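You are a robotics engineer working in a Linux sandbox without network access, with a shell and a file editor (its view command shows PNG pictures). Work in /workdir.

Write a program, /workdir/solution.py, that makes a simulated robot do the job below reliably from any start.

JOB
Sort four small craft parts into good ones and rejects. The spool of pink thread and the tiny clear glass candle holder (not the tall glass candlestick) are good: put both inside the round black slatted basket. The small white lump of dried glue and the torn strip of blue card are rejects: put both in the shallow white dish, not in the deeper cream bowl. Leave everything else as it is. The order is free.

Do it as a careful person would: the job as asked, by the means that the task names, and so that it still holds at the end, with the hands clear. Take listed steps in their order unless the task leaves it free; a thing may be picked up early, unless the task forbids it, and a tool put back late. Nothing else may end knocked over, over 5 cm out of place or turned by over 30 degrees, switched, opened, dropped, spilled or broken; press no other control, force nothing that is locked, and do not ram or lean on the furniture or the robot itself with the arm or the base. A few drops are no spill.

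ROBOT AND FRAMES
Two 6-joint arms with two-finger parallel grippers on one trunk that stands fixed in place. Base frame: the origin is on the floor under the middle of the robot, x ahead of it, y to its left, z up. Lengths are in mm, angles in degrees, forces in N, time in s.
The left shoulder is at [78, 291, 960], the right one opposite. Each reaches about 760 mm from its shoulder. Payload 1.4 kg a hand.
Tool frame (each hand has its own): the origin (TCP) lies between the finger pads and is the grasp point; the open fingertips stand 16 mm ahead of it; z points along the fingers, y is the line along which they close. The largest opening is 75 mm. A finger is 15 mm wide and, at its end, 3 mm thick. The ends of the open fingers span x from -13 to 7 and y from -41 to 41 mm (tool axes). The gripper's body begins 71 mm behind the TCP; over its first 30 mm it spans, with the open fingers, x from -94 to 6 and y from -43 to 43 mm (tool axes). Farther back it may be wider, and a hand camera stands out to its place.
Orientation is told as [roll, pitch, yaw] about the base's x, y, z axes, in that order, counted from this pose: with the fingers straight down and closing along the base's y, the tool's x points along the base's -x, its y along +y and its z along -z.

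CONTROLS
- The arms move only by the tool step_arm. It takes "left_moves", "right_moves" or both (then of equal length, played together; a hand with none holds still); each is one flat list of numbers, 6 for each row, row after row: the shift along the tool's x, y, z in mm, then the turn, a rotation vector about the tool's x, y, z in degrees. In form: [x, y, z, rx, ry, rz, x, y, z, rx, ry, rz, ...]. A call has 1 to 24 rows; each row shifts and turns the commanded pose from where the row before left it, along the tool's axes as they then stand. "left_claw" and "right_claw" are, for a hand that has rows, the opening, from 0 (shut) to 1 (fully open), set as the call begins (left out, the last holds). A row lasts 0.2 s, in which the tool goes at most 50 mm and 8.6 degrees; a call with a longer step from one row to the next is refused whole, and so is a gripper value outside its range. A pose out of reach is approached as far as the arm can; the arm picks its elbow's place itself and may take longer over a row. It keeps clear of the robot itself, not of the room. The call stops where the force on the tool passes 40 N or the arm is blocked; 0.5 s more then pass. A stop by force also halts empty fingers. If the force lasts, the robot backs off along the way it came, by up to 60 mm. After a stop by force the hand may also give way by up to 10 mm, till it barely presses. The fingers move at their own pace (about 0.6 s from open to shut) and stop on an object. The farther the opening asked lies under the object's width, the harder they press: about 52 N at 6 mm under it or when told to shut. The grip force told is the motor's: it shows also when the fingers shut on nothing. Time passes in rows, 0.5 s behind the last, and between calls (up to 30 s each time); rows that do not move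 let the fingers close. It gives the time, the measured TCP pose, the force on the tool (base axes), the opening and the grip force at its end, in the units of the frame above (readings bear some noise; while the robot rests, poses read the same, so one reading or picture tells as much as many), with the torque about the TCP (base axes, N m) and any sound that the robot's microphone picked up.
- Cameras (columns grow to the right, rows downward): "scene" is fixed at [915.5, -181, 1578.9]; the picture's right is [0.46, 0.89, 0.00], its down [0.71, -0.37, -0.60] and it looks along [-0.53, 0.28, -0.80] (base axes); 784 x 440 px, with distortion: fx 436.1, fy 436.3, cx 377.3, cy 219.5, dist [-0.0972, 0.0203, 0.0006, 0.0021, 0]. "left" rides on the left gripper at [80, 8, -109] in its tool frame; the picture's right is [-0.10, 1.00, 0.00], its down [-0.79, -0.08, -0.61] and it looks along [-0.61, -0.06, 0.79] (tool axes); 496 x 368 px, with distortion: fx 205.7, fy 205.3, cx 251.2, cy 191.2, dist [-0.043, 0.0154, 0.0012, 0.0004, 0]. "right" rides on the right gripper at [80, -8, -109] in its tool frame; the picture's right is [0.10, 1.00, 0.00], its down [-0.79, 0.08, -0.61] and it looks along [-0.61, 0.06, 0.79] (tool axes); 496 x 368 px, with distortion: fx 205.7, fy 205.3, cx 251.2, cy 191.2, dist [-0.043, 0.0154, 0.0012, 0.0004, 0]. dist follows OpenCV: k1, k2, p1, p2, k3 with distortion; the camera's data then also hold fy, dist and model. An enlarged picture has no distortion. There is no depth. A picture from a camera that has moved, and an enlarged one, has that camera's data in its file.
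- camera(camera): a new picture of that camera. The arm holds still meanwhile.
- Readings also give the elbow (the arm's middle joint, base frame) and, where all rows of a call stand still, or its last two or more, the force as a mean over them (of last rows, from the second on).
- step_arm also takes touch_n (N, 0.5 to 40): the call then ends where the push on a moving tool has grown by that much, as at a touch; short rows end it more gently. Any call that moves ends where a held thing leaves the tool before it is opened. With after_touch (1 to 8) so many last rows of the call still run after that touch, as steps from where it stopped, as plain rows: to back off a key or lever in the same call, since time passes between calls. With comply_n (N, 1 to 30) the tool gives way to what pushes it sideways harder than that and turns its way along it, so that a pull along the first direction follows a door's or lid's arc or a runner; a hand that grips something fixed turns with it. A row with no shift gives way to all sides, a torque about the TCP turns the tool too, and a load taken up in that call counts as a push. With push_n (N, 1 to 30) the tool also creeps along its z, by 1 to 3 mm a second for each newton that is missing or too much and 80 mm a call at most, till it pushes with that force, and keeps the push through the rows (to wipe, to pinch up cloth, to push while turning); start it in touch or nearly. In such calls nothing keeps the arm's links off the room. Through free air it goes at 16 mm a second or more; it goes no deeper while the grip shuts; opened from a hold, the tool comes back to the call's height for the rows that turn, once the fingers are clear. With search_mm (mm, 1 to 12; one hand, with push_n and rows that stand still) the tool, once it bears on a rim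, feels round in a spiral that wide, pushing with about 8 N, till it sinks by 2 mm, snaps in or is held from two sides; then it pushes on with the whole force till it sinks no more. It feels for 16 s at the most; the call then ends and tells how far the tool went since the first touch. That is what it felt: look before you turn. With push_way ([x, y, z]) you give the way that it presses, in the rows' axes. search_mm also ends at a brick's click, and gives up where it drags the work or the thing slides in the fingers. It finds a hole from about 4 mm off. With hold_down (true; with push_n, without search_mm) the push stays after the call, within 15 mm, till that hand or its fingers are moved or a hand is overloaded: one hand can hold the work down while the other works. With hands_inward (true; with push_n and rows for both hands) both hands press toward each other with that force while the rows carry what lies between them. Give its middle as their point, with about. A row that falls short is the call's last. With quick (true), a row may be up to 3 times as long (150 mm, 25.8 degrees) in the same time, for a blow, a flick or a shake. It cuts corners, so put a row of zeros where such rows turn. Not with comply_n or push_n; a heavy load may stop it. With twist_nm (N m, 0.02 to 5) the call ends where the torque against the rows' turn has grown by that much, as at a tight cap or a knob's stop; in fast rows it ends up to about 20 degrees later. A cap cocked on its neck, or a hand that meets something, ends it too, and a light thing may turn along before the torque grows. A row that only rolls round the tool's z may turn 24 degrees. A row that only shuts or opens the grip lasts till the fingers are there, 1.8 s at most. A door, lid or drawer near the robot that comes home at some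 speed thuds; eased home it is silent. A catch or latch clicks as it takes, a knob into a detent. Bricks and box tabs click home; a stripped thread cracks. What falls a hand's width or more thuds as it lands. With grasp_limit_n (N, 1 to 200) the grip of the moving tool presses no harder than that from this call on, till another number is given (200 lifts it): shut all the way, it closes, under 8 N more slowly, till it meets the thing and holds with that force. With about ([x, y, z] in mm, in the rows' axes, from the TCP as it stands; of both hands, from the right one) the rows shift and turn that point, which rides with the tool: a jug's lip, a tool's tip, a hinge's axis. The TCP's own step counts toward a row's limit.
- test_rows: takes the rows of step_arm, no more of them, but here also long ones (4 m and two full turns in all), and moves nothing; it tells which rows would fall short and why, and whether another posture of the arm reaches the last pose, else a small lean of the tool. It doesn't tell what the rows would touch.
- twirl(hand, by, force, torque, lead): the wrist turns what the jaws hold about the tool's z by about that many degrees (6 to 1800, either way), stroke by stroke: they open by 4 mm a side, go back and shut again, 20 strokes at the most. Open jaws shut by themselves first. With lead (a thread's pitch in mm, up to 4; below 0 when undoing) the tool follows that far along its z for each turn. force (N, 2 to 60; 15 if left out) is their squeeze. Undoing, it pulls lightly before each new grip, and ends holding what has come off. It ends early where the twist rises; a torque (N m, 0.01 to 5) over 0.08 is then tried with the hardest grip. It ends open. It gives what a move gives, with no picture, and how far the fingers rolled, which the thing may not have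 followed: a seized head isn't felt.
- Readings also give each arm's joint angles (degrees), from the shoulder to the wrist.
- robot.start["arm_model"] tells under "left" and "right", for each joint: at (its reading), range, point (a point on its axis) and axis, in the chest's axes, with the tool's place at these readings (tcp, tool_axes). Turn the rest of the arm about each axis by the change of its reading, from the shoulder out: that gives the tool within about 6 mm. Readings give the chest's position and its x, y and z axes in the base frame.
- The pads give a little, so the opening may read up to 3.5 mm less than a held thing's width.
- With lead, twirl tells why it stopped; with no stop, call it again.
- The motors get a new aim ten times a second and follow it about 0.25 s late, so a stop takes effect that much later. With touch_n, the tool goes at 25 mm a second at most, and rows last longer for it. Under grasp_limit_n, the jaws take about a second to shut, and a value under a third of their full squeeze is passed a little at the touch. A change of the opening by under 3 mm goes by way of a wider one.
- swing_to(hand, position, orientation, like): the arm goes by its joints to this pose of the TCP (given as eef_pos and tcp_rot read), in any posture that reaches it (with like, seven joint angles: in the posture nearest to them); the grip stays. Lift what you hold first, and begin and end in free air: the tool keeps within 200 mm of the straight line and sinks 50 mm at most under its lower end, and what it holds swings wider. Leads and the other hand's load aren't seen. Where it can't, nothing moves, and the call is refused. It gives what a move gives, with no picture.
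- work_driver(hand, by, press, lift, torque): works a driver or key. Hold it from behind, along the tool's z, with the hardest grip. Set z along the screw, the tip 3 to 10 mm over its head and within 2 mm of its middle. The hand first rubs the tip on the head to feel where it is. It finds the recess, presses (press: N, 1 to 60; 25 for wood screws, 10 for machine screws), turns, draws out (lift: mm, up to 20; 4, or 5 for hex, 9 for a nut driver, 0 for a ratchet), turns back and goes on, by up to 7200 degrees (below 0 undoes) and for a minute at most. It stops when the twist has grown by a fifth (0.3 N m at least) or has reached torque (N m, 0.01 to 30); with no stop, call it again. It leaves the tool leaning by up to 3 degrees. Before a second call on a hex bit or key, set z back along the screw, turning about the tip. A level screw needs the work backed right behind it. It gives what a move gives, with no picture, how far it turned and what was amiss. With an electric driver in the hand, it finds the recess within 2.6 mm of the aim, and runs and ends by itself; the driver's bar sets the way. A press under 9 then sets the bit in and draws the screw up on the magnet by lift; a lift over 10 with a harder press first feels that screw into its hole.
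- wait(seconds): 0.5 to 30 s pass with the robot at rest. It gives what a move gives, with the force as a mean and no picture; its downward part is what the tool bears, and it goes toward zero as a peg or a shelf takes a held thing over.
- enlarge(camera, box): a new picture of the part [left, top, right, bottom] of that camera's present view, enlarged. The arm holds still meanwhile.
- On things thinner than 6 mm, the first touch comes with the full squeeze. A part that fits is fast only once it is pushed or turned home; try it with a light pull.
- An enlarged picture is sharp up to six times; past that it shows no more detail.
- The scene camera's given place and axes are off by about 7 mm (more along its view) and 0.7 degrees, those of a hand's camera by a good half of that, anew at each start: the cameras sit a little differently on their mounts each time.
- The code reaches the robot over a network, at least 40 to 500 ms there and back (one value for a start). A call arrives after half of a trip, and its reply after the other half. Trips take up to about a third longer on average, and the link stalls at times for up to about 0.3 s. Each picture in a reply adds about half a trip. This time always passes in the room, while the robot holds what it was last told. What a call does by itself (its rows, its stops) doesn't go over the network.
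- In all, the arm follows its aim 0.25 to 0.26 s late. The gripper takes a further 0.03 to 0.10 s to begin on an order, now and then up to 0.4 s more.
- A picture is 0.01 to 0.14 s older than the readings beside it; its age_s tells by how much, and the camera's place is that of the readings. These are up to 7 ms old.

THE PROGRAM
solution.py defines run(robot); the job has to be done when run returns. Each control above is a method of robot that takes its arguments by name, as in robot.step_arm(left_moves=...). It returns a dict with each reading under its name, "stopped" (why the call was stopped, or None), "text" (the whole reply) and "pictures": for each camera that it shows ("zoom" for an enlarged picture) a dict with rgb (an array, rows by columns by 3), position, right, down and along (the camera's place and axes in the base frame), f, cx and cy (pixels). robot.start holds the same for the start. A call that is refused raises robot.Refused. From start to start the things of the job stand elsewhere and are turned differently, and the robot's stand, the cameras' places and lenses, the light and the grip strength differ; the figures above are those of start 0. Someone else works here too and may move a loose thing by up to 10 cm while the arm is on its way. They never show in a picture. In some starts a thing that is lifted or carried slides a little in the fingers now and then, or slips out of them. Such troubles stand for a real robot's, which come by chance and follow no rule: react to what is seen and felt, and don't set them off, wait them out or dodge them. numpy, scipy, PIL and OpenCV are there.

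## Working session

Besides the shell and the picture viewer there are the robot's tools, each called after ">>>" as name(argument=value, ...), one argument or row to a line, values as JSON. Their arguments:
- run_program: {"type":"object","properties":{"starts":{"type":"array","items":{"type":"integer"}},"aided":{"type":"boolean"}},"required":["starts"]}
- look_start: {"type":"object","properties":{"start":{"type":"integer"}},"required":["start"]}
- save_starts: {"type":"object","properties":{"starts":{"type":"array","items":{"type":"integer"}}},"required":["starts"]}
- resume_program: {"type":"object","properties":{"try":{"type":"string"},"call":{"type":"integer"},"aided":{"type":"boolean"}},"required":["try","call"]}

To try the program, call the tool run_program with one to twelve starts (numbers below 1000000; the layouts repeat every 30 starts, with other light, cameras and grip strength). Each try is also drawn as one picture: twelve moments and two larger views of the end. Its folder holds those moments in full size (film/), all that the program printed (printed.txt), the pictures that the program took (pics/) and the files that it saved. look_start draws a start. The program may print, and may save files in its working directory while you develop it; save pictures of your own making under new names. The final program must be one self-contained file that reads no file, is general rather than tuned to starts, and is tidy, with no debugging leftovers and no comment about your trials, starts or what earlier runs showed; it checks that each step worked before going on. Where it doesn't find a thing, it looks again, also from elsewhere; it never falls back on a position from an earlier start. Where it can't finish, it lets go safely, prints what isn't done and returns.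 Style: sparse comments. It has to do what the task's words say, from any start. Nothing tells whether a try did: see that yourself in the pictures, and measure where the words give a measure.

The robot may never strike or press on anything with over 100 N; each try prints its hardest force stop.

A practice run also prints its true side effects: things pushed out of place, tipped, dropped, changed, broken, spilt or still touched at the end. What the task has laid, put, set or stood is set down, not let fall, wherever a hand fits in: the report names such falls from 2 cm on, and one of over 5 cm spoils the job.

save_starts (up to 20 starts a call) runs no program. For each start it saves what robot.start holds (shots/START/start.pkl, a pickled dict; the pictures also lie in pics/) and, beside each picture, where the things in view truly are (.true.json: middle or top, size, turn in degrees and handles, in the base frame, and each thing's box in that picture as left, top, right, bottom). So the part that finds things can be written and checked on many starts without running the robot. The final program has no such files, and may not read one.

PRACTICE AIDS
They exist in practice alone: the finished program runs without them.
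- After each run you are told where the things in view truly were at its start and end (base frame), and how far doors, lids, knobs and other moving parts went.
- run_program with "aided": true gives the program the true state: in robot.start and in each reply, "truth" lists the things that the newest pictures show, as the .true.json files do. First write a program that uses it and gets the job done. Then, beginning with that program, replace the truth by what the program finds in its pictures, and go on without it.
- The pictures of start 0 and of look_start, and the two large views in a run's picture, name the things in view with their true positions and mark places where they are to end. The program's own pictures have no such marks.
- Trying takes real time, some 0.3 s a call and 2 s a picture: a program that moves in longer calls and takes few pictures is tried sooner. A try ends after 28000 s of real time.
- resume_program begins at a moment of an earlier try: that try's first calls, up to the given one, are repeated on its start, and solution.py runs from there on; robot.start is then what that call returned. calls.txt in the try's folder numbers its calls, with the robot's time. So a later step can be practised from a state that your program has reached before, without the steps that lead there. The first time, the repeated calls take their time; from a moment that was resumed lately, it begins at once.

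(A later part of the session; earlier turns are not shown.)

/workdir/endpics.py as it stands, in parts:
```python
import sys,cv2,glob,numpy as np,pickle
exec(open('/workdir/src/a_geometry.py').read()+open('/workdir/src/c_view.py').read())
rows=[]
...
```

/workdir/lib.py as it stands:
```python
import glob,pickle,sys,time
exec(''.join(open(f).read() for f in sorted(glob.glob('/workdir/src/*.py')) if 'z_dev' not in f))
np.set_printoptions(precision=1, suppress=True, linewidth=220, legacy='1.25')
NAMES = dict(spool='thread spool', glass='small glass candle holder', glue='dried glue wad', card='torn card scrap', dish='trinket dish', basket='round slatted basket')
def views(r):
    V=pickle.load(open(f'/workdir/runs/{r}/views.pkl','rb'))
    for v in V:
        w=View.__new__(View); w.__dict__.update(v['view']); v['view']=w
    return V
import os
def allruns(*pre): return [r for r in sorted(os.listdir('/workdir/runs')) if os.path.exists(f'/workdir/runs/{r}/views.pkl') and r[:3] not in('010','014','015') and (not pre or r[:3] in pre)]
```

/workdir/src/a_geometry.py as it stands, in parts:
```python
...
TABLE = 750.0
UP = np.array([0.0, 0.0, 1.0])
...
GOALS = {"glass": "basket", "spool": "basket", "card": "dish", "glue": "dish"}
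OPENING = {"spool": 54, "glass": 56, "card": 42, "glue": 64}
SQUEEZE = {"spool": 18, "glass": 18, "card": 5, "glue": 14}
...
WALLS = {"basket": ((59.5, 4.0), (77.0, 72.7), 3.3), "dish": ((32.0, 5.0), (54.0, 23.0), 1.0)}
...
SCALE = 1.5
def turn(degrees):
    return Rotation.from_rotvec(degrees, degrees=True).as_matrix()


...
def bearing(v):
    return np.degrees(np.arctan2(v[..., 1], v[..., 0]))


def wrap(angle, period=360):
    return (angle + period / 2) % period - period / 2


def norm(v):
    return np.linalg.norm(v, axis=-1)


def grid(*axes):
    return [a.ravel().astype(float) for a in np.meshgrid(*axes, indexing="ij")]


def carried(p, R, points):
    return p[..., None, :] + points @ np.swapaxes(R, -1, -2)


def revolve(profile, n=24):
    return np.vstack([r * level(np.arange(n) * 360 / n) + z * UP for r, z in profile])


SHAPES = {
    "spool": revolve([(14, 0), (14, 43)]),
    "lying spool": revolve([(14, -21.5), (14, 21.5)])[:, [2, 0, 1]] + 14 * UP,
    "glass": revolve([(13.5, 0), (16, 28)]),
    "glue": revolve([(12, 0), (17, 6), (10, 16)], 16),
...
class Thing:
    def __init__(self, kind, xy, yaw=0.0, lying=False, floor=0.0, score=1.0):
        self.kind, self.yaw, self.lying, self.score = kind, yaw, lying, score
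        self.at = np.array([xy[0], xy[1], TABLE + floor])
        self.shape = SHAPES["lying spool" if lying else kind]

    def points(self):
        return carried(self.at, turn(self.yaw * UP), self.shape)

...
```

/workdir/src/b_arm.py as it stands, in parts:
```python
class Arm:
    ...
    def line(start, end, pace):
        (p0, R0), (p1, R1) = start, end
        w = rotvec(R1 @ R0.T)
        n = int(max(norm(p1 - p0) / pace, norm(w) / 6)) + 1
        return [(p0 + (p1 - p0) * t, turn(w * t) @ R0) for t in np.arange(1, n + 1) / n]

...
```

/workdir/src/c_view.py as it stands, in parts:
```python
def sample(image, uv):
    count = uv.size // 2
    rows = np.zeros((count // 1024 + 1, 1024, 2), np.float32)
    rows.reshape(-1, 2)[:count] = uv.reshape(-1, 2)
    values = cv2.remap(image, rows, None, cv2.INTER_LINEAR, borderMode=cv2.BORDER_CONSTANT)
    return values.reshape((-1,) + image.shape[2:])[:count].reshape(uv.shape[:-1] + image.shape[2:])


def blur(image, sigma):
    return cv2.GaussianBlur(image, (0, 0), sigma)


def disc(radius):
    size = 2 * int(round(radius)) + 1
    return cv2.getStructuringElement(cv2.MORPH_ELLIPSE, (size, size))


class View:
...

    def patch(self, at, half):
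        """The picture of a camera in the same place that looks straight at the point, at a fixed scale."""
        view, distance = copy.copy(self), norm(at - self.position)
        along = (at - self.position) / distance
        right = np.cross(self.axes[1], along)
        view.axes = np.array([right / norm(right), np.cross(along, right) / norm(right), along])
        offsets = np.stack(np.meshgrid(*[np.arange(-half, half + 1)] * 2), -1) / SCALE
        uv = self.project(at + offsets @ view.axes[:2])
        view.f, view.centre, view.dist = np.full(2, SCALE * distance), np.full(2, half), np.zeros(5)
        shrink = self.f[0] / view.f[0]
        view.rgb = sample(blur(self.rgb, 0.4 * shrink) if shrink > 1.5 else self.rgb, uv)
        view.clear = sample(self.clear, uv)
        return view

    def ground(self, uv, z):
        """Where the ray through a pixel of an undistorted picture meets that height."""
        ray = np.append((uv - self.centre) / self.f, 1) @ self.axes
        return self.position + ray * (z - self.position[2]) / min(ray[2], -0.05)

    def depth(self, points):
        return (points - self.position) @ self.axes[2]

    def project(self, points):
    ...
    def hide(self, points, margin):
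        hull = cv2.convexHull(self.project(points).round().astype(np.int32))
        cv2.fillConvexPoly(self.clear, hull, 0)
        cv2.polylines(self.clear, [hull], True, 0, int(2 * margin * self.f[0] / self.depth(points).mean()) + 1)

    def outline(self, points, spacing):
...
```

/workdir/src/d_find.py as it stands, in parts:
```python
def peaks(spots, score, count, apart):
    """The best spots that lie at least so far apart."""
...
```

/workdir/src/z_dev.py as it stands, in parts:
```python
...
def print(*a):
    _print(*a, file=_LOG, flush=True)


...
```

```bash
cd /workdir && python3 - <<'E'
import re
s=open('src/c_view.py').read()
a=s.index('    def patch(self'); b=s.index('    def ground(self')
s=s[:a]+'''    def patch(self, at, size, along=None):
        """The picture of a camera in the same place that faces the point, at a fixed scale there."""
        view, half = copy.copy(self), int(size * SCALE / 2)
        along = at - self.position if along is None else along
        right = np.cross(self.axes[1], along)
        view.axes = np.array([axis / norm(axis) for axis in (right, np.cross(along, right), along)])
        view.f, view.dist = np.full(2, SCALE * view.depth(at)), np.zeros(5)
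        view.centre = half - SCALE * view.axes[:2] @ (at - self.position)
        offsets = np.stack(np.meshgrid(*[np.arange(-half, half + 1) / SCALE] * 2), -1)
        uv = self.project(at + offsets @ view.axes[:2])
        shrink = self.f[0] / norm(at - self.position) / SCALE
        view.rgb = sample(blur(self.rgb, 0.4 * shrink) if shrink > 1.5 else self.rgb, uv)
        view.clear = np.float32(sample(self.clear, uv) > 0.99)
        return view

'''+s[b:]
open('src/c_view.py','w').write(s)
E
cat > fitwad.py <<'E'
from lib import *
D=[]
for r in allruns():
    n=0
    for i,v in enumerate(views(r)):
        w=v['view']; t=v['truth'].get(NAMES['glue'])
        if not t or 'glue' in v['sorted'] or v['held'] or t['centre'][2]!=756: continue
        c=t['centre']+v['offset']; uv=w.project(c); d=w.depth(c)
        if d<20 or (uv<40).any() or (uv>w.size-40).any() or w.f[0]/d<1: continue
        P=w.patch(c,90)
        L=np.log(blur(P.rgb[...,1].astype(np.float32),.5)+8); bg=np.median(L[P.clear>0]); top=np.percentile(L[52:82,52:82],70)
        if top-bg<.6 or P.clear[15:-15,15:-15].mean()<.97: continue
        cue=np.clip((L-bg-.25*(top-bg))/(.4*(top-bg)),0,1)
        if cue.sum()>2600: continue
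        c[2]=TABLE
        D.append([P,c,t['yaw'],cue,np.zeros(2)])
print(len(D))
def render(x,P,c,yaw,sh):
    im=np.zeros(P.clear.shape,np.uint8); R=turn(yaw*UP)
    B=x[:NB*4].reshape(-1,4); S=x[NB*4:].reshape(-1,3)
    for (u,v),r in zip(P.project(c+B[:,:3]@R.T)+sh,B[:,3]): cv2.circle(im,(int(u*16),int(v*16)),int(abs(r)*SCALE*16),255,-1,cv2.LINE_AA,4)
    uv=((P.project(c+S@R.T)+sh)*16).astype(int)
    for a,b in zip(uv[::2],uv[1::2]): cv2.line(im,tuple(a),tuple(b),255,3,cv2.LINE_AA,4)
    return im.astype(np.float32)/255
NB=7
x=np.array([-14,0,6,5, 4,12,7,5, 6,-4,6,8, -5,-11,6,6, -3,2,8,9, 2,-10,4,5, -5,8,10,4, -9,17,14, -20,-20,14, -10,20,10, -4,5,16.])
def loss(x): return np.mean([((render(x,P,c,y,sh)-cue)**2).sum() for P,c,y,cue,sh in D])
from scipy.optimize import minimize
for it in range(7):
    for d in D:
        T=render(x,*d[:3],np.zeros(2))[14:-14,14:-14]
        m=cv2.matchTemplate(d[3],T,cv2.TM_SQDIFF); d[4]=np.array(np.unravel_index(m.argmin(),m.shape)[::-1])-14.
    # keep the mean shift at zero in the wad's frame
    A=np.vstack([(P.axes[:2]@turn(y*UP))*SCALE for P,c,y,_,_ in D]); b=np.concatenate([d[4] for d in D])
    m=np.linalg.lstsq(A,b,rcond=None)[0]
    x[:NB*4].reshape(-1,4)[:,:3]+=m; x[NB*4:].reshape(-1,3)[:]+=m
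    for d in D: d[4]-=(d[0].axes[:2]@turn(d[2]*UP))@m*SCALE
    best=loss(x)
    for step in ((3,1.5) if it<3 else (1,.5)):
        for j in range(len(x)):
            for sg in(1,-1):
                while True:
                    y=x.copy(); y[j]+=sg*step; l=loss(y)
                    if l<best: best,x=l,y
                    else: break
    print(it,best,m)
print(x[:NB*4].reshape(-1,4),x[NB*4:].reshape(-1,3)); print('shift sd',np.std([d[4] for d in D],0)/SCALE)
t=[]
for P,c,y,cue,sh in D[::max(1,len(D)//33)][:33]:
    im=P.rgb[...,::-1].copy(); T=(render(x,P,c,y,sh)>.5).astype(np.uint8)
    cv2.drawContours(im,cv2.findContours(T,0,1)[0],-1,(0,255,0),1); t.append(im)
t+=[t[0]*0]*(-len(t)%11)
cv2.imwrite('o.png',np.vstack([np.hstack(t[i:i+11]) for i in range(0,len(t),11)]))
E
time python3 fitwad.py
```

```text
97
0 338.57053 [ 2.6 -0.5 -1.8]
1 280.80435 [-0.1 -0.2 -0.2]
2 275.0707 [ 0.  -0.1  0. ]
3 263.64017 [-0.  -0.1  0.2]
4 260.8148 [-0.2  0.   0. ]
5 261.67416 [ 0. -0.  0.]
6 261.73126 [-0. -0.  0.]
[[-10.7  -1.8   7.8   5. ]
 [  7.8  10.7   6.8   5. ]
 [  6.8  -4.3   2.8   8. ]
 [ -5.2 -11.3   4.8   6. ]
 [ -1.7   5.2   3.8   9. ]
 [  3.3 -10.8   2.8   5. ]
 [  8.3   3.2   5.3   4. ]] [[ -2.2  14.2  11.8]
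 [-16.2  -1.8   8.8]
 [ -3.2  19.7   7.3]
 [  1.8   1.7  18.8]]
shift sd [2.3 2.6]
real	0m16.244s
user	0m16.034s
sys	0m0.266s
```

View /workdir/o.png

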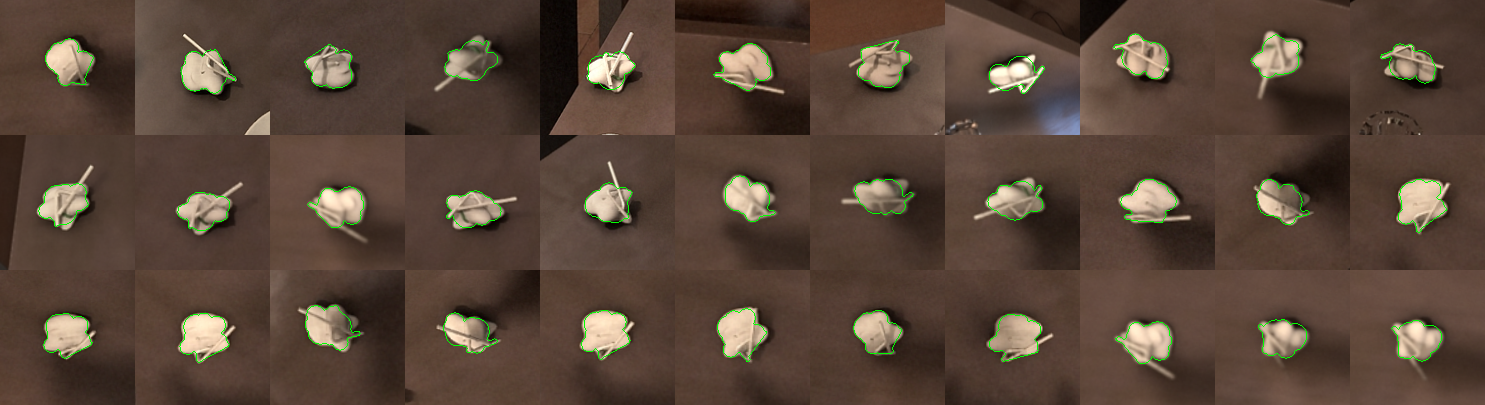

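```bash
cd /workdir && python3 - <<'E'
s=open('fitwad.py').read()
s=s.replace("x=np.array([-14,0,6,5, 4,12,7,5, 6,-4,6,8, -5,-11,6,6, -3,2,8,9, 2,-10,4,5, -5,8,10,4, -9,17,14, -20,-20,14, -10,20,10, -4,5,16.])","x=np.array([-10.7,-1.8,7.8,5, 7.8,10.7,6.8,5, 6.8,-4.3,2.8,8, -5.2,-11.3,4.8,6, -1.7,5.2,3.8,9, 3.3,-10.8,2.8,5, 8.3,3.2,5.3,4, -2.2,14.2,11.8,-16,-2,8.8,-3.2,19.7,7.3,1.8,1.7,18.8])")
s=s.replace("    best=loss(x)\n","""    best=loss(x)
    if it in(0,2):
        for e in np.column_stack(grid(np.arange(-24,0,3),np.arange(-30,-5,4),np.arange(14,40,3))):
            y=x.copy(); y[NB*4+3:NB*4+6]=e; l=loss(y)
            if l<best: best,x=l,y
""")
s=s.replace("tuple(b),255,3,","tuple(b),255,2,")
open('fitwad.py','w').write(s)
E
time python3 fitwad.py
```

```text
97
0 253.12741 [-0.1 -0.   0.1]
1 249.61353 [-0.1 -0.1 -0.1]
2 249.31715 [0.  0.  0.1]
3 240.65372 [-0. -0. -0.]
4 234.78923 [-0.1  0.  -0. ]
5 232.8368 [ 0.  -0.1 -0.1]
6 231.16129 [ 0.  -0.1  0. ]
[[-11.5  -1.    8.2   5. ]
 [  8.   11.    6.7   5. ]
 [  6.5  -4.5   2.7   8. ]
 [ -5.  -11.5   4.7   6. ]
 [ -2.    5.    3.7   9. ]
 [  3.  -11.    3.2   5. ]
 [  9.    2.    4.7   4. ]] [[ -4.   14.5  12.7]
 [-10.7 -22.7  19.8]
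 [ -3.5  20.    7.7]
 [  3.    3.   18.7]]
shift sd [2.3 2.6]
real	0m25.361s
user	0m25.381s
sys	0m0.135s
```

View /workdir/o.png

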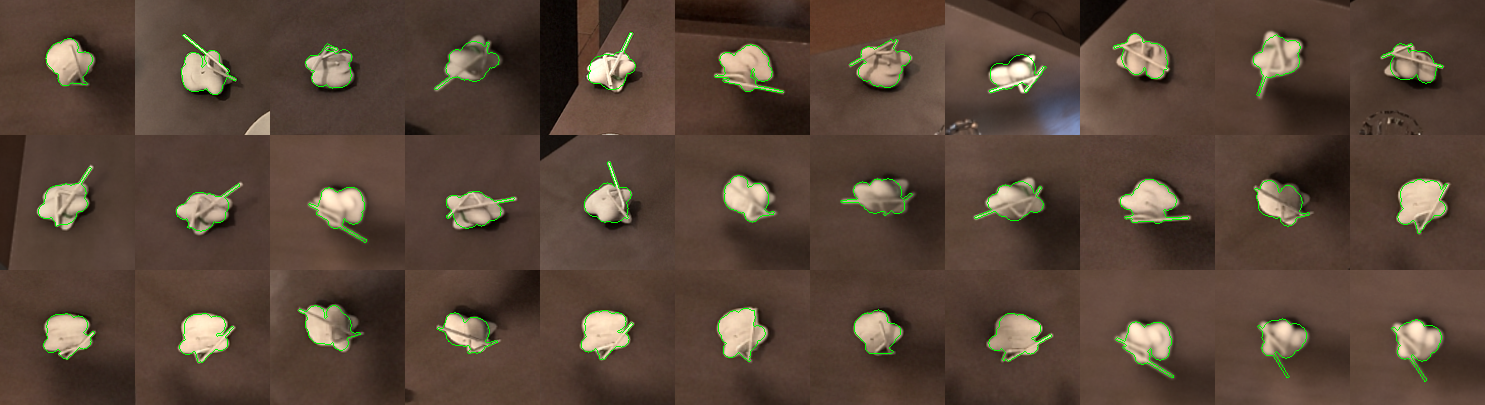

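```bash
cd /workdir && python3 - <<'E'
import numpy as np
B=np.array([[-11.5,-1,8.2,5],[8,11,6.7,5],[6.5,-4.5,2.7,8],[-5,-11.5,4.7,6],[-2,5,3.7,9],[3,-11,3.2,5],[9,2,4.7,4]])
S=np.array([[-4,14.5,12.7],[-10.7,-22.7,19.8],[-3.5,20,7.7],[3,3,18.7]])
a=np.radians(110); M=np.array([[np.cos(a),np.sin(a)],[-np.sin(a),np.cos(a)]])
B[:,:2]=B[:,:2]@M.T; S[:,:2]=S[:,:2]@M.T
print((B*2).round()/2,(S*2).round()/2)
E
cat > src/d_parts.py <<'E'


def ramp(values, low, high):
    return np.clip((values - low) / (high - low), 0, 1)


def cues(view):
    """For each pixel of a patch, how much it looks like thread, card, glue, a string of glue, glass or bare table."""
    red, green, blue = np.log(blur(view.rgb.astype(np.float32), 0.8) + 8).transpose(2, 0, 1)
    seen = view.clear > 0
    grey = np.where(seen, view.rgb[..., 1], np.median(view.rgb[..., 1][seen])).astype(np.uint8)
    light = green - np.log(cv2.medianBlur(grey, 85) + np.float32(8))
    detail = blur(np.abs(green - blur(green, 2.5)), 1.2)
    grain = np.percentile(detail[seen], 30)
    neutral = ramp(red - green, 0.42, 0.3) * ramp(blue - green, 0.1, 0)
    return {
        "pink": ramp(red + blue - 2 * green, 0.3, 0.5) * ramp(red - green, 0.3, 0.45) * ramp(red - green, 1.1, 0.9),
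        "blue": ramp(blue - red, -0.15, 0.1),
        "pale": ramp(light, 0.1, 0.5) * neutral,
        "thin": ramp(cv2.morphologyEx(green, cv2.MORPH_TOPHAT, disc(4)), 0.03, 0.2),
        "busy": ramp(detail, 1.5 * grain + 0.003, 3 * grain + 0.04),
        "bare": ramp(np.hypot(red - green - 0.22, blue - green + 0.14), 0.26, 0.16) * ramp(np.abs(light), 0.9, 0.55),
    }


def shadow(view, *bodies):
    """The mask of these convex bodies in a patch."""
    mask = np.zeros(view.clear.shape, np.uint8)
    for points in bodies:
        cv2.fillConvexPoly(mask, cv2.convexHull(np.int32(16 * view.project(points))), 1, shift=4)
    return mask


def around(mask, near, far):
    return ((lambda d: (d > near * SCALE) & (d < far * SCALE))(cv2.distanceTransform(1 - mask, cv2.DIST_L2, 3))).astype(np.uint8)


def pattern(view, part):
    """What a part shows in a patch, as terms of weight, cue and mask."""
    def mask(*bodies):
        return shadow(view, *(carried(part.at, turn(part.yaw * UP), body) for body in bodies))

    whole = mask(part.shape)
    if part.kind == "card":
        return [(1, "blue", whole), (-1, "blue", around(whole, 0.5, 6))]
    if part.kind == "spool":
        thread, *ends = (lay(body) if part.lying else body for body in SPOOL)
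        end = mask(min(ends, key=lambda body: norm(part.at + turn(part.yaw * UP) @ body.mean(0) - view.position)))
        thread = mask(thread) & ~end
        return [(0.8, "pink", thread), (-0.8, "pink", around(thread, 0.5, 6)), (0.25, "pale", end)]
    if part.kind == "glue":
        body = mask(*(lobe[:3] + lobe[3] * BALL for lobe in LOBES))
        strings = mask(*(np.vstack([a + 0.6 * BALL, b + 0.6 * BALL]) for a, b in STRINGS))
        return [(0.8, "pale", body), (-0.8, "pale", around(body | strings, 0.5, 6)),
                (0.5, "thin", strings), (-0.5, "thin", around(strings, 0.7, 3))]
    return [(1, "busy", whole), (-1, "busy", around(whole, 2, 8))]


def fit_part(view, guess, turns, lying=False):
    """The part's best place within about 15 mm of the guess, scored by how well it matches there."""
    middle = guess.at + guess.shape[:, 2].mean() * UP
    patch = view.patch(middle, 130 if guess.kind == "card" else 105)
    if patch.clear.mean() < 0.2:
        return Thing(guess.kind, guess.at, score=0)
    images, trim = cues(patch), int(15 * SCALE)

    def mean(image, mask):
        mask = mask[trim:-trim, trim:-trim]
        return cv2.matchTemplate(image, np.float32(mask), cv2.TM_CCORR) / (mask.sum() + 30)

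    best = None
    for yaw in turns:
        part = Thing(guess.kind, guess.at, yaw, lying, guess.at[2] - TABLE)
        score = sum(weight * mean(images[cue] * patch.clear, mask) / np.maximum(mean(patch.clear, mask), 0.6)
                    for weight, cue, mask in pattern(patch, part))
        _, part.score, _, where = cv2.minMaxLoc(score)
        part.at = part.at + patch.ground(patch.centre + where - trim, middle[2]) - middle
        best = part if best is None or part.score > best.score else best
    return best
E
python3 - <<'E'
s=open('/workdir/src/a_geometry.py').read()
s=s.replace('''SHAPES = {
    "spool": revolve([(14, 0), (14, 43)]),
    "lying spool": revolve([(14, -21.5), (14, 21.5)])[:, [2, 0, 1]] + 14 * UP,
''','''def lay(spool):
    return spool[:, [2, 0, 1]] + [-21.5, 0, 14]


BALL = revolve([(0.5, -0.87), (0.87, -0.5), (1, 0), (0.87, 0.5), (0.5, 0.87), (0, 1)], 10)
SPOOL = [revolve([(r, low), (r, high)]) for r, low, high in ((12.5, 4, 39), (14, 0, 4), (14, 39, 43))]

# The glue lump as balls (x, y, z, radius) and strings; it is gripped securely only across its y.
LOBES = np.array([(3, 11, 8, 5), (7.5, -11.5, 6.5, 5), (-6.5, -4.5, 2.5, 8), (-9, 8.5, 4.5, 6),
                  (5.5, 0, 3.5, 9), (-11.5, 1, 3, 5), (-1, -9, 4.5, 4)])
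STRINGS = np.array([[(15, -1, 12.5), (-17.5, 18, 20)], [(20, -3.5, 7.5), (2, -4, 18.5)]])

SHAPES = {
    "spool": revolve([(14, 0), (14, 43)]),
''')
s=s.replace('''self.shape = SHAPES["lying spool" if lying else kind]''','''self.shape = lay(SHAPES[kind]) if lying else SHAPES[kind]''')
open('/workdir/src/a_geometry.py','w').write(s)
E
cat > t_part.py <<'E'
from lib import *
kinds=sys.argv[1].split(',')
rng=np.random.default_rng(0)
T={'card':np.arange(0,180,10),'glue':np.arange(0,360,10),'spool':[0],'glass':[0]}
for kind in kinds:
    res=[];tiles=[]
    for r in allruns(*sys.argv[2:]):
        for i,v in enumerate(views(r)):
            w=v['view']; t=v['truth'].get(NAMES[kind])
            if not t or kind in v['sorted'] or (v['held'] and v['kind']==kind) or t['centre'][2]>775 or t['centre'][2]<750: continue
            mode='zoom' if w.size[0]>600 else 'hover' if v['args']==(kind,) else 'down' if v['args']==(None,) and v['kind']==kind else 'far'
            c=t['centre']+v['offset']; uv=w.project(c); d=w.depth(c)
            if d<20 or (uv<25).any() or (uv>w.size-25).any() or sample(w.clear,uv[None])[0]<1 or (mode=='far' and (w.f[0]/d<.6 or i%2)): continue
            g=Thing(kind,c[:2]+rng.normal(size=2)*4)
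            p=fit_part(w,g,T[kind]); p=fit_part(w,p,p.yaw+np.arange(-6,7,3) if len(T[kind])>1 else [0])
            e=(p.at-c)[:2]; away=(c-w.position)[:2]; away/=norm(away)
            ey=wrap(p.yaw-t['yaw']-(110 if kind=='glue' else 0),360 if kind=='glue' else 180) if len(T[kind])>1 else 0
            res.append((mode,r[9:],i,p.score,e@away,e[1]*away[0]-e[0]*away[1],ey))
            P=w.patch(c,90); im=P.rgb[...,::-1].copy()
            for wt,cue,m in pattern(P,p):
                if wt>0: cv2.drawContours(im,cv2.findContours(m,0,1)[0],-1,(0,255,0),1)
            cv2.putText(im,f'{r[9:]}:{i} {mode} {p.score:.2f}',(1,10),0,0.35,(0,255,255),1); cv2.putText(im,f'{norm(e):.0f}mm {ey:.0f}',(1,130),0,0.35,(0,255,255),1)
            tiles.append(im)
    np.set_printoptions(precision=2)
    for mode in('zoom','hover','down','far'):
        a=np.array([x[3:] for x in res if x[0]==mode])
        if len(a): print(kind,mode,len(a),'score',np.percentile(a[:,0],[0,10,50]),'mean',a[:,1:].mean(0),'sd',a[:,1:].std(0),'max',abs(a[:,1:]).max(0))
    bad=np.argsort([x[3]-np.hypot(x[4],x[5])/30-abs(x[6])/90-(.25 if x[0] in('hover','zoom') else 0) for x in res])[:22]
    t=[tiles[j] for j in bad]
    cv2.imwrite(f'w_{kind}.png',np.vstack([np.hstack(t[i:i+11]) for i in (0,11)]))
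cv2.imwrite('o.png',np.vstack([cv2.imread(f'w_{k}.png') for k in kinds]))
E
time python3 t_part.py spool,glass,card,glue 009 011 012
```

```text
[[  3.   11.    8.    5. ]
 [  7.5 -11.5   6.5   5. ]
 [ -6.5  -4.5   2.5   8. ]
 [ -9.    8.5   4.5   6. ]
 [  5.5   0.    3.5   9. ]
 [-11.5   1.    3.    5. ]
 [ -1.   -9.    4.5   4. ]] [[ 15.   -1.   12.5]
 [-17.5  18.   20. ]
 [ 20.   -3.5   7.5]
 [  2.   -4.   18.5]]
spool zoom 36 score [0.57 0.78 0.84] mean [-0.4  -0.32  0.  ] sd [1.07 1.48 0.  ] max [2.56 3.95 0.  ]
spool hover 14 score [0.71 0.75 0.83] mean [-1.54  0.47  0.  ] sd [0.68 1.65 0.  ] max [2.72 5.07 0.  ]
spool down 14 score [0.57 0.66 0.7 ] mean [1.65 0.01 0.  ] sd [4.42 2.33 0.  ] max [9.77 4.45 0.  ]
spool far 33 score [0.64 0.78 0.84] mean [0.88 0.26 0.  ] sd [6.81 2.08 0.  ] max [22.82  6.01  0.  ]
glass zoom 35 score [0.39 0.46 0.61] mean [ 0.74 -0.99  0.  ] sd [2.41 1.77 0.  ] max [5.2  4.36 0.  ]
glass hover 15 score [0.38 0.46 0.55] mean [ 0.81 -0.36  0.  ] sd [9.05 5.78 0.  ] max [29.09 16.4   0.  ]
glass down 14 score [0.4  0.41 0.49] mean [-15.15  -0.09   0.  ] sd [12.79  4.91  0.  ] max [54.16 10.71  0.  ]
glass far 21 score [0.29 0.35 0.52] mean [-1.8  -0.36  0.  ] sd [6.29 3.64 0.  ] max [18.79 14.41  0.  ]
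card zoom 42 score [0.76 0.78 0.85] mean [ 1.   -0.97  0.38] sd [3.59 1.87 1.9 ] max [10.75  6.6   4.  ]
card hover 21 score [0.75 0.78 0.82] mean [ 0.16 -0.06 -0.62] sd [2.89 1.8  1.09] max [8.57 5.05 2.  ]
card down 20 score [0.33 0.4  0.52] mean [-1.59  1.27  3.55] sd [ 5.39  6.28 14.32] max [14.39 14.93 43.  ]
card far 21 score [0.16 0.52 0.87] mean [0.02 0.58 0.05] sd [4.3  1.58 2.79] max [13.06  3.57  9.  ]
glue zoom 25 score [0.31 0.5  0.93] mean [1.61 2.48 0.44] sd [ 4.74  8.86 21.79] max [13.03 34.89 92.  ]
glue hover 19 score [0.68 0.79 0.91] mean [-0.08  1.62  0.68] sd [3.18 2.1  1.59] max [6.92 6.53 3.  ]
glue down 19 score [0.14 0.18 0.65] mean [-7.62  1.55  6.32] sd [ 9.76  3.49 30.18] max [ 28.09  10.59 100.  ]
glue far 16 score [0.13 0.56 0.87] mean [-3.29  1.58 11.38] sd [11.27  2.57 34.54] max [ 34.66   9.5  139.  ]
real	0m43.138s
user	0m42.779s
sys	0m0.504s
```

View /workdir/o.png

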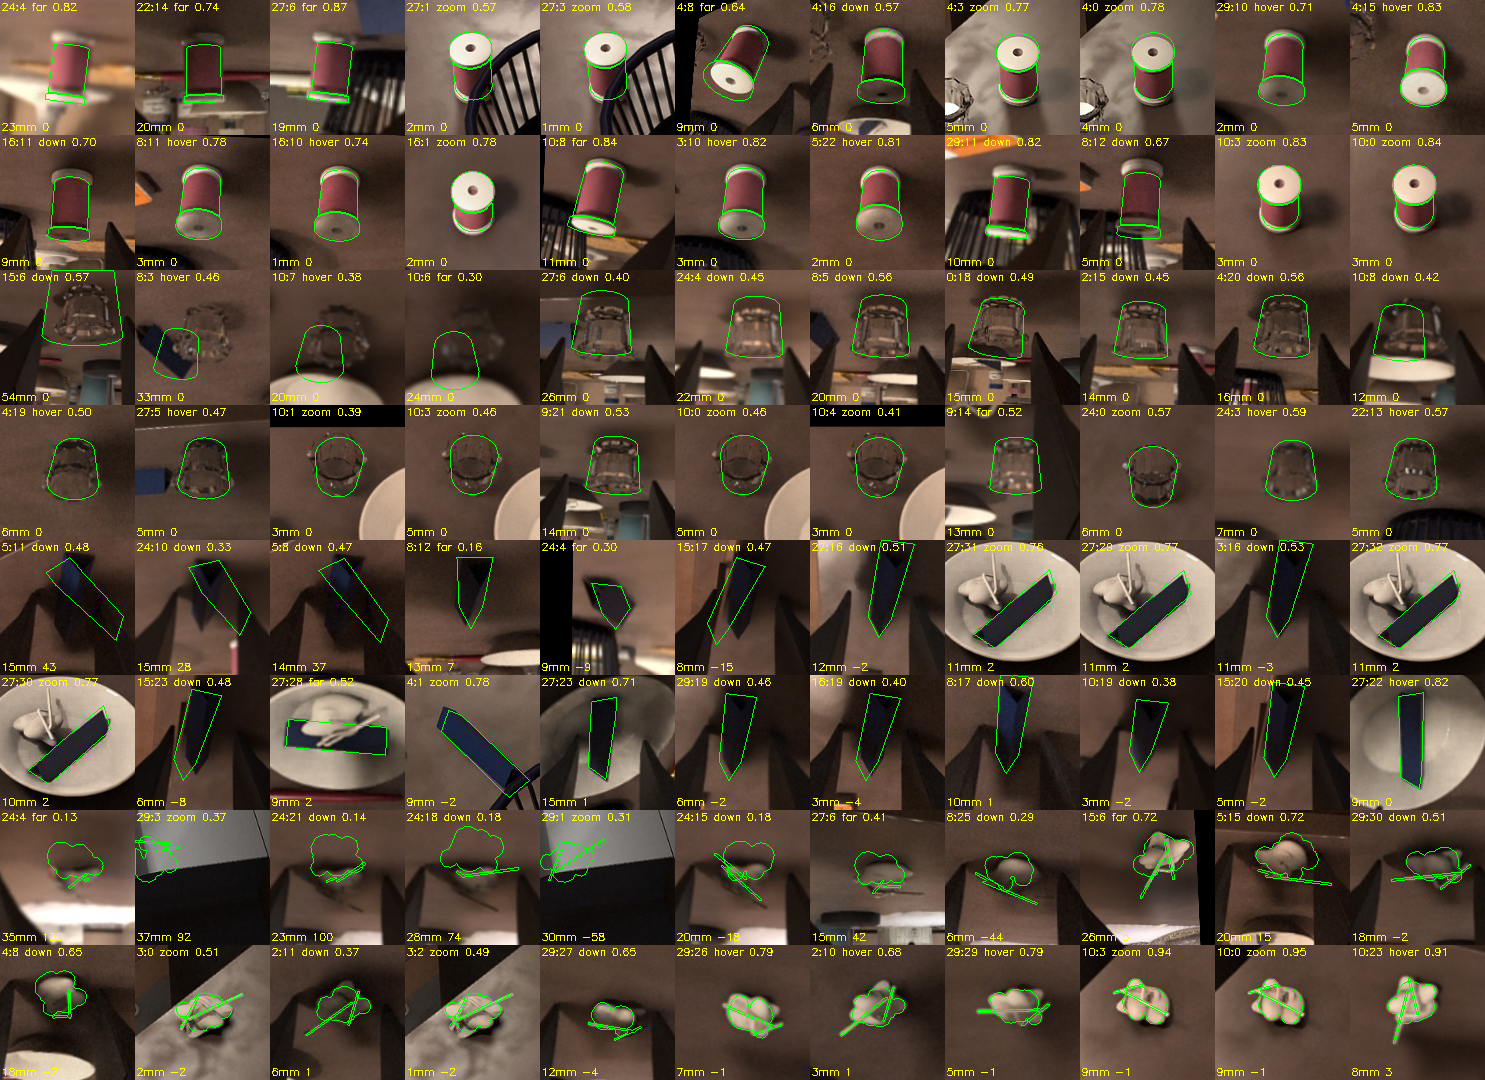

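```bash
cd /workdir && cat > src/d_parts.py <<'E'


def ramp(values, low, high):
    return np.clip((values - low) / (high - low), 0, 1)


def cues(patch):
    """For each sign of a part, how strongly each pixel shows it and where it can be judged."""
    red, green, blue = np.log(blur(patch.rgb.astype(np.float32), 0.8) + 8).transpose(2, 0, 1)
    seen = patch.clear > 0
    grey = np.where(seen, patch.rgb[..., 1], np.median(patch.rgb[..., 1][seen])).astype(np.uint8)
    light = green - np.log(cv2.medianBlur(grey, 85) + np.float32(8))
    detail = blur(np.abs(green - blur(green, 2.5)), 1.2)
    grain = np.percentile(detail[seen], 30)
    foreign = (np.hypot(red - green - 0.22, blue - green + 0.14) > 0.21) | (light > 0.55)
    solid = cv2.morphologyEx(np.uint8(foreign | ~seen), cv2.MORPH_OPEN, disc(2.5 * SCALE))
    bare = np.float32(1 - cv2.dilate(solid, disc(3.5 * SCALE))) * patch.clear
    pink = ramp(red + blue - 2 * green, 0.3, 0.5) * ramp(red - green, 0.3, 0.45) * ramp(red - green, 1.1, 0.9)
    pale = ramp(light, 0.1, 0.5) * ramp(red - green, 0.42, 0.3) * ramp(blue - green, 0.1, 0)
    thin = ramp(cv2.morphologyEx(green, cv2.MORPH_TOPHAT, disc(4)), 0.03, 0.2)
    signs = {"pink": pink, "blue": ramp(blue - red, -0.15, 0.1), "pale": pale, "thin": thin}
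    signs = {name: (image * patch.clear, patch.clear) for name, image in signs.items()}
    return signs | {"busy": (ramp(detail, 1.5 * grain + 0.003, 3 * grain + 0.04) * bare, bare)}


def around(mask, near, far):
    distance = cv2.distanceTransform(1 - mask, cv2.DIST_L2, 3) / SCALE
    return np.uint8((distance > near) & (distance < far))


def pattern(patch, part):
    """What a part shows in a patch, as terms of weight, sign and mask."""
    def mask(*bodies):
        image = np.zeros(patch.clear.shape, np.uint8)
        for body in bodies:
            cv2.fillConvexPoly(image, cv2.convexHull(np.int32(16 * patch.project(part.points(body)))), 1, shift=4)
        return image

    def contrast(weight, sign, inside, near=0.5, far=6):
        return [(weight, sign, inside), (-weight, sign, around(inside, near, far))]

    if part.kind == "card":
        return contrast(1, "blue", mask(part.shape))
    if part.kind == "spool":
        thread, *ends = (lay(body) if part.lying else body for body in SPOOL)
        end = mask(min(ends, key=lambda body: norm(part.points(body).mean(0) - patch.position)))
        return contrast(0.8, "pink", mask(thread) & ~end) + [(0.25, "pale", end)]
    if part.kind == "glue":
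        strings = mask(*(np.vstack([a + 0.6 * BALL, b + 0.6 * BALL]) for a, b in STRINGS))
        whole = strings | mask(*(lobe[:3] + lobe[3] * BALL for lobe in LOBES))
        return contrast(0.8, "pale", whole) + contrast(0.5, "thin", strings, 0.7, 3)
    return contrast(1.4, "busy", mask(revolve([(14.5, 0), (17.5, 27)])), 1, 7)


def fit_part(view, guess, turns, lying=False):
    """The part's best place within about 15 mm of the guess, scored by how well it matches there."""
    middle = guess.at + guess.shape[:, 2].mean() * UP
    patch = view.patch(middle, 130 if guess.kind == "card" else 105)
    best = Thing(guess.kind, guess.at, score=0)
    if patch.clear.mean() < 0.2:
        return best
    signs, trim = cues(patch), int(15 * SCALE)

    def mean(sign, mask):
        mask = np.float32(mask[trim:-trim, trim:-trim])
        shown, seen = (cv2.matchTemplate(image, mask, cv2.TM_CCORR) for image in signs[sign])
        return shown / np.maximum(seen, 0.7 * mask.sum() + 100)

    for yaw in turns:
        part = Thing(guess.kind, guess.at, yaw, lying, guess.at[2] - TABLE)
        score = sum(weight * mean(sign, mask) for weight, sign, mask in pattern(patch, part))
        _, part.score, _, where = cv2.minMaxLoc(score)
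        part.at = part.at + patch.ground(patch.centre + where - trim, middle[2]) - middle
        best = part if part.score > best.score else best
    return best


def match_part(view, guess):
    turns = {"card": np.arange(0, 180, 10), "glue": np.arange(0, 360, 10)}.get(guess.kind, [0])
    part = fit_part(view, guess, turns)
    if guess.kind == "spool":
        lying = fit_part(view, guess, np.arange(0, 180, 15), lying=True)
        part = lying if lying.score > part.score + 0.03 else part
    return fit_part(view, part, part.yaw + np.arange(-6, 7, 3) if len(turns) > 1 or part.lying else [0], part.lying)


def find_parts(view, kinds, spots):
    """Every likely sighting of these kinds of part at these spots of the table."""
    spots = spots[(view.depth(spots) > 40) & (view.depth(spots) < 2 * view.f[0])]
    spots = spots[sample(view.clear, view.project(spots + 12 * UP)) > 0.99]
    if len(spots) < 20:
        return []
    plan = view.patch((spots.min(0) + spots.max(0)) / 2 + 12 * UP, np.ptp(spots, axis=0).max() + 60, along=-UP)
    signs, found = cues(plan), []
    for kind in kinds:
        shown, seen = (cv2.resize(image, None, fx=0.25, fy=0.25, interpolation=cv2.INTER_AREA) for image in signs[SIGNS[kind]])
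        near, wide = (blur(shown, sigma) / np.maximum(blur(seen, sigma), 0.7) for sigma in (2 * SCALE, 5 * SCALE))
        score = sample(near - wide, plan.project(spots + 12 * UP) / 4)
        found += [match_part(view, Thing(kind, spots[i])) for i in peaks(spots, score - 0.07, 4, 30)]
    return found
E
python3 - <<'E'
s=open('/workdir/src/a_geometry.py').read()
s=s.replace('''    def points(self):
        return carried(self.at, turn(self.yaw * UP), self.shape)''','''    def points(self, body=None):
        return carried(self.at, turn(self.yaw * UP), self.shape if body is None else body)''')
s=s.replace('''OPENING = ''','''SIGNS = {"glass": "busy", "spool": "pink", "card": "blue", "glue": "pale"}
OPENING = ''')
open('/workdir/src/a_geometry.py','w').write(s)
E
cat > t_find.py <<'E'
from lib import *
from multiprocessing import Pool
cv2.setNumThreads(1)
x,y=grid(np.arange(150,950,4),np.arange(-500,450,4)); S=np.column_stack([x,y,TABLE+0*x])
d=S-[60,-300,TABLE]; S=S[(norm(d)>250)&(norm(d)<780)&(bearing(d)>-10)&(bearing(d)<80)]
def one(r):
    out=[]
    for i,v in enumerate(views(r)):
        w=v['view']
        if v['held'] or v['args']==(None,) and v['kind'] not in v['sorted']: continue
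        mode='zoom' if w.size[0]>600 else 'hand'
        w.clear=w.clear.copy()
        for k in WALLS:
            t=v['truth'].get(NAMES[k])
            if t: w.hide(Thing(k,t['centre']+v['offset']).points(),3)
        t0=time.time(); F=find_parts(w,list(GOALS),S); t0=time.time()-t0
        for kind in GOALS:
            t=v['truth'].get(NAMES[kind]); c=t['centre']+v['offset'] if t else np.zeros(3)
            uv=w.project(c); dd=w.depth(c)
            vis=t and kind not in v['sorted'] and dd>40 and w.f[0]/dd>.7 and (sample(w.clear,w.project(c+revolve([(20,0)],8)))>.99).all()
            C=[p for p in F if p.kind==kind]
            good=[p for p in C if norm((p.at-c)[:2])<22]
            def tile(at,p,tag):
                P=w.patch(np.append(at[:2],TABLE+12),90); im=P.rgb[...,::-1].copy(); im[P.clear==0]//=2
                if p: cv2.drawContours(im,cv2.findContours(pattern(P,p)[0][2],0,1)[0],-1,(0,255,0),1)
                cv2.putText(im,f'{r[1:3]}_{r[9:]}:{i} {tag} {p.score if p else 0:.2f}',(1,10),0,0.35,(0,255,255),1); return im
            if vis:
                p=max(good,key=lambda p:p.score,default=None)
                out.append((kind,mode,True,p.score if p else 0,tile(c,p,'T'+('L' if p and p.lying else '')),t0))
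            for p in C:
                if norm((p.at-c)[:2])>40: out.append((kind,mode,False,p.score,tile(p.at,p,'F'),t0))
    return out
R=sum(Pool(2).map(one,allruns(*sys.argv[1:])),[])
np.set_printoptions(precision=2); rows=[]
print('time',np.mean([x[5] for x in R]))
for kind in GOALS:
    for mode in('zoom','hand'):
        a=[x[3] for x in R if x[:3]==(kind,mode,True)]; b=[x[3] for x in R if x[:3]==(kind,mode,False)]+[0]
        print(kind,mode,len(a),'true',np.sort(a)[:8],np.median(a).round(2),'false',np.sort(b)[::-1][:8])
    T=sorted([x for x in R if x[0]==kind and x[2]],key=lambda x:x[3])[:11]; Fa=sorted([x for x in R if x[0]==kind and not x[2]],key=lambda x:-x[3])[:11]
    for L in(T,Fa): rows.append(np.hstack([x[4] for x in L]+[T[0][4]*0]*(11-len(L))))
cv2.imwrite('o.png',np.vstack(rows))
E
time python3 t_find.py 009 011 012
```

```text
multiprocessing.pool.RemoteTraceback: 
"""
Traceback (most recent call last):
  File "/workdir/t_find.py", line 15, in one
    if t: w.hide(Thing(k,t['centre']+v['offset']).points(),3)
          ~~~~~~^^^^^^^^^^^^^^^^^^^^^^^^^^^^^^^^^^^^^^^^^^^^^
  File "<string>", line 371, in hide
cv2.error: OpenCV(4.12.0) /io/opencv/modules/imgproc/src/drawing.cpp:2057: error: (-215:Assertion failed) pts && npts && ncontours >= 0 && 0 <= thickness && thickness <= MAX_THICKNESS && 0 <= shift && shift <= XY_SHIFT in function 'polylines'

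"""

The above exception was the direct cause of the following exception:

Traceback (most recent call last):
  File "/workdir/t_find.py", line 33, in <module>
    R=sum(Pool(2).map(one,allruns(*sys.argv[1:])),[])
          ~~~~~~~~~~~^^^^^^^^^^^^^^^^^^^^^^^^^^^^
cv2.error: OpenCV(4.12.0) /io/opencv/modules/imgproc/src/drawing.cpp:2057: error: (-215:Assertion failed) pts && npts && ncontours >= 0 && 0 <= thickness && thickness <= MAX_THICKNESS && 0 <= shift && shift <= XY_SHIFT in function 'polylines'


real	2m7.486s
user	3m58.571s
sys	0m5.640s
```

View /workdir/o.png

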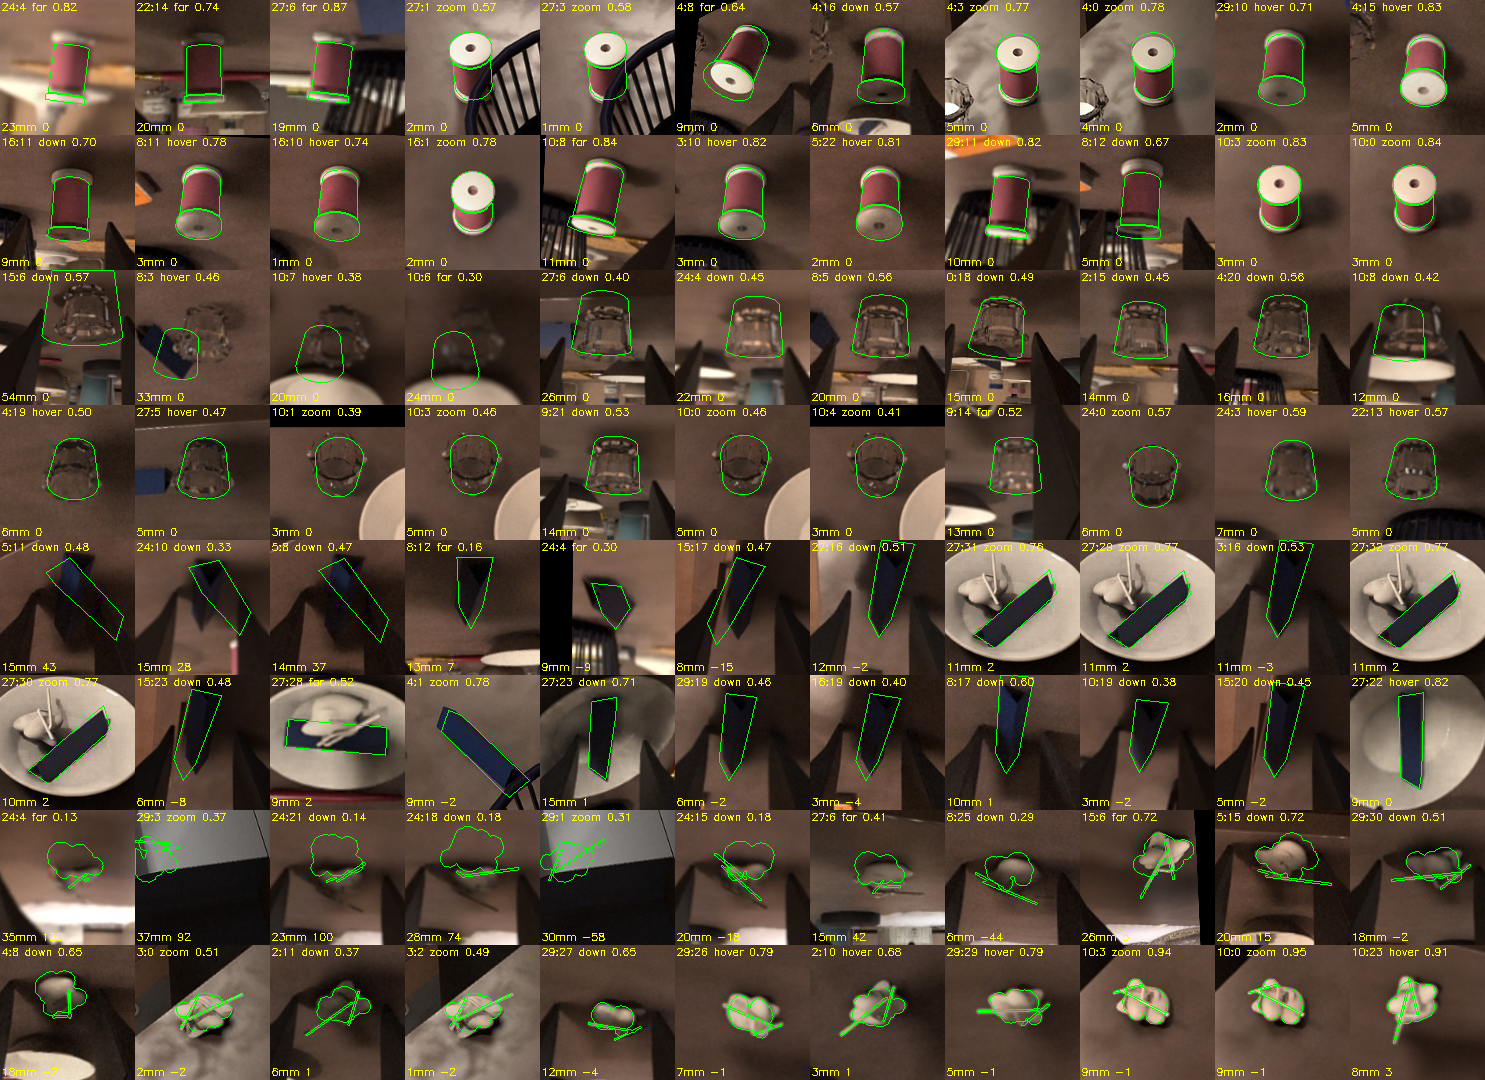

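```bash
cd /workdir && python3 - <<'E'
s=open('src/c_view.py').read()
s=s.replace('''        hull = cv2.convexHull(self.project(points).round().astype(np.int32))
        cv2.fillConvexPoly(self.clear, hull, 0)
        cv2.polylines(self.clear, [hull], True, 0, int(2 * margin * self.f[0] / self.depth(points).mean()) + 1)
''','''        points = points[self.depth(points) > 5]
        if len(points):
            hull = cv2.convexHull(self.project(points).round().astype(np.int32))
            self.clear = cv2.fillConvexPoly(self.clear.copy(), hull, 0)
            width = 2 * margin * self.f[0] / norm(points - self.position).mean()
            cv2.polylines(self.clear, [hull], True, 0, int(width) + 1)
''')
open('src/c_view.py','w').write(s)
E
time python3 t_find.py 009 011 012
```

```text
time 2.068455229043194
glass zoom 35 true [0.59 0.62 0.62 0.64 0.73 0.75 0.78 0.78] 0.86 false [0.9  0.86 0.86 0.86 0.84 0.84 0.83 0.82]
glass hand 30 true [0.   0.   0.   0.   0.   0.34 0.44 0.57] 0.7 false [0.77 0.76 0.74 0.73 0.7  0.69 0.69 0.65]
spool zoom 33 true [0.77 0.78 0.78 0.8  0.8  0.8  0.8  0.81] 0.84 false [0.19 0.19 0.19 0.19 0.19 0.18 0.18 0.18]
spool hand 39 true [0.65 0.7  0.72 0.74 0.75 0.77 0.77 0.79] 0.83 false [0.53 0.53 0.52 0.51 0.51 0.5  0.49 0.49]
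card zoom 36 true [0.78 0.78 0.81 0.81 0.81 0.81 0.83 0.83] 0.86 false [0.64 0.64 0.64 0.64 0.59 0.59 0.59 0.59]
card hand 42 true [0.52 0.69 0.7  0.72 0.74 0.76 0.76 0.77] 0.84 false [0.49 0.48 0.48 0.47 0.47 0.47 0.46 0.46]
glue zoom 25 true [0.   0.   0.47 0.49 0.79 0.8  0.8  0.82] 0.85 false [0.66 0.66 0.66 0.65 0.64 0.64 0.64 0.64]
glue hand 35 true [0.57 0.69 0.76 0.76 0.76 0.77 0.79 0.81] 0.89 false [0.67 0.66 0.66 0.65 0.64 0.64 0.64 0.63]
real	3m51.652s
user	7m14.559s
sys	0m9.197s
```

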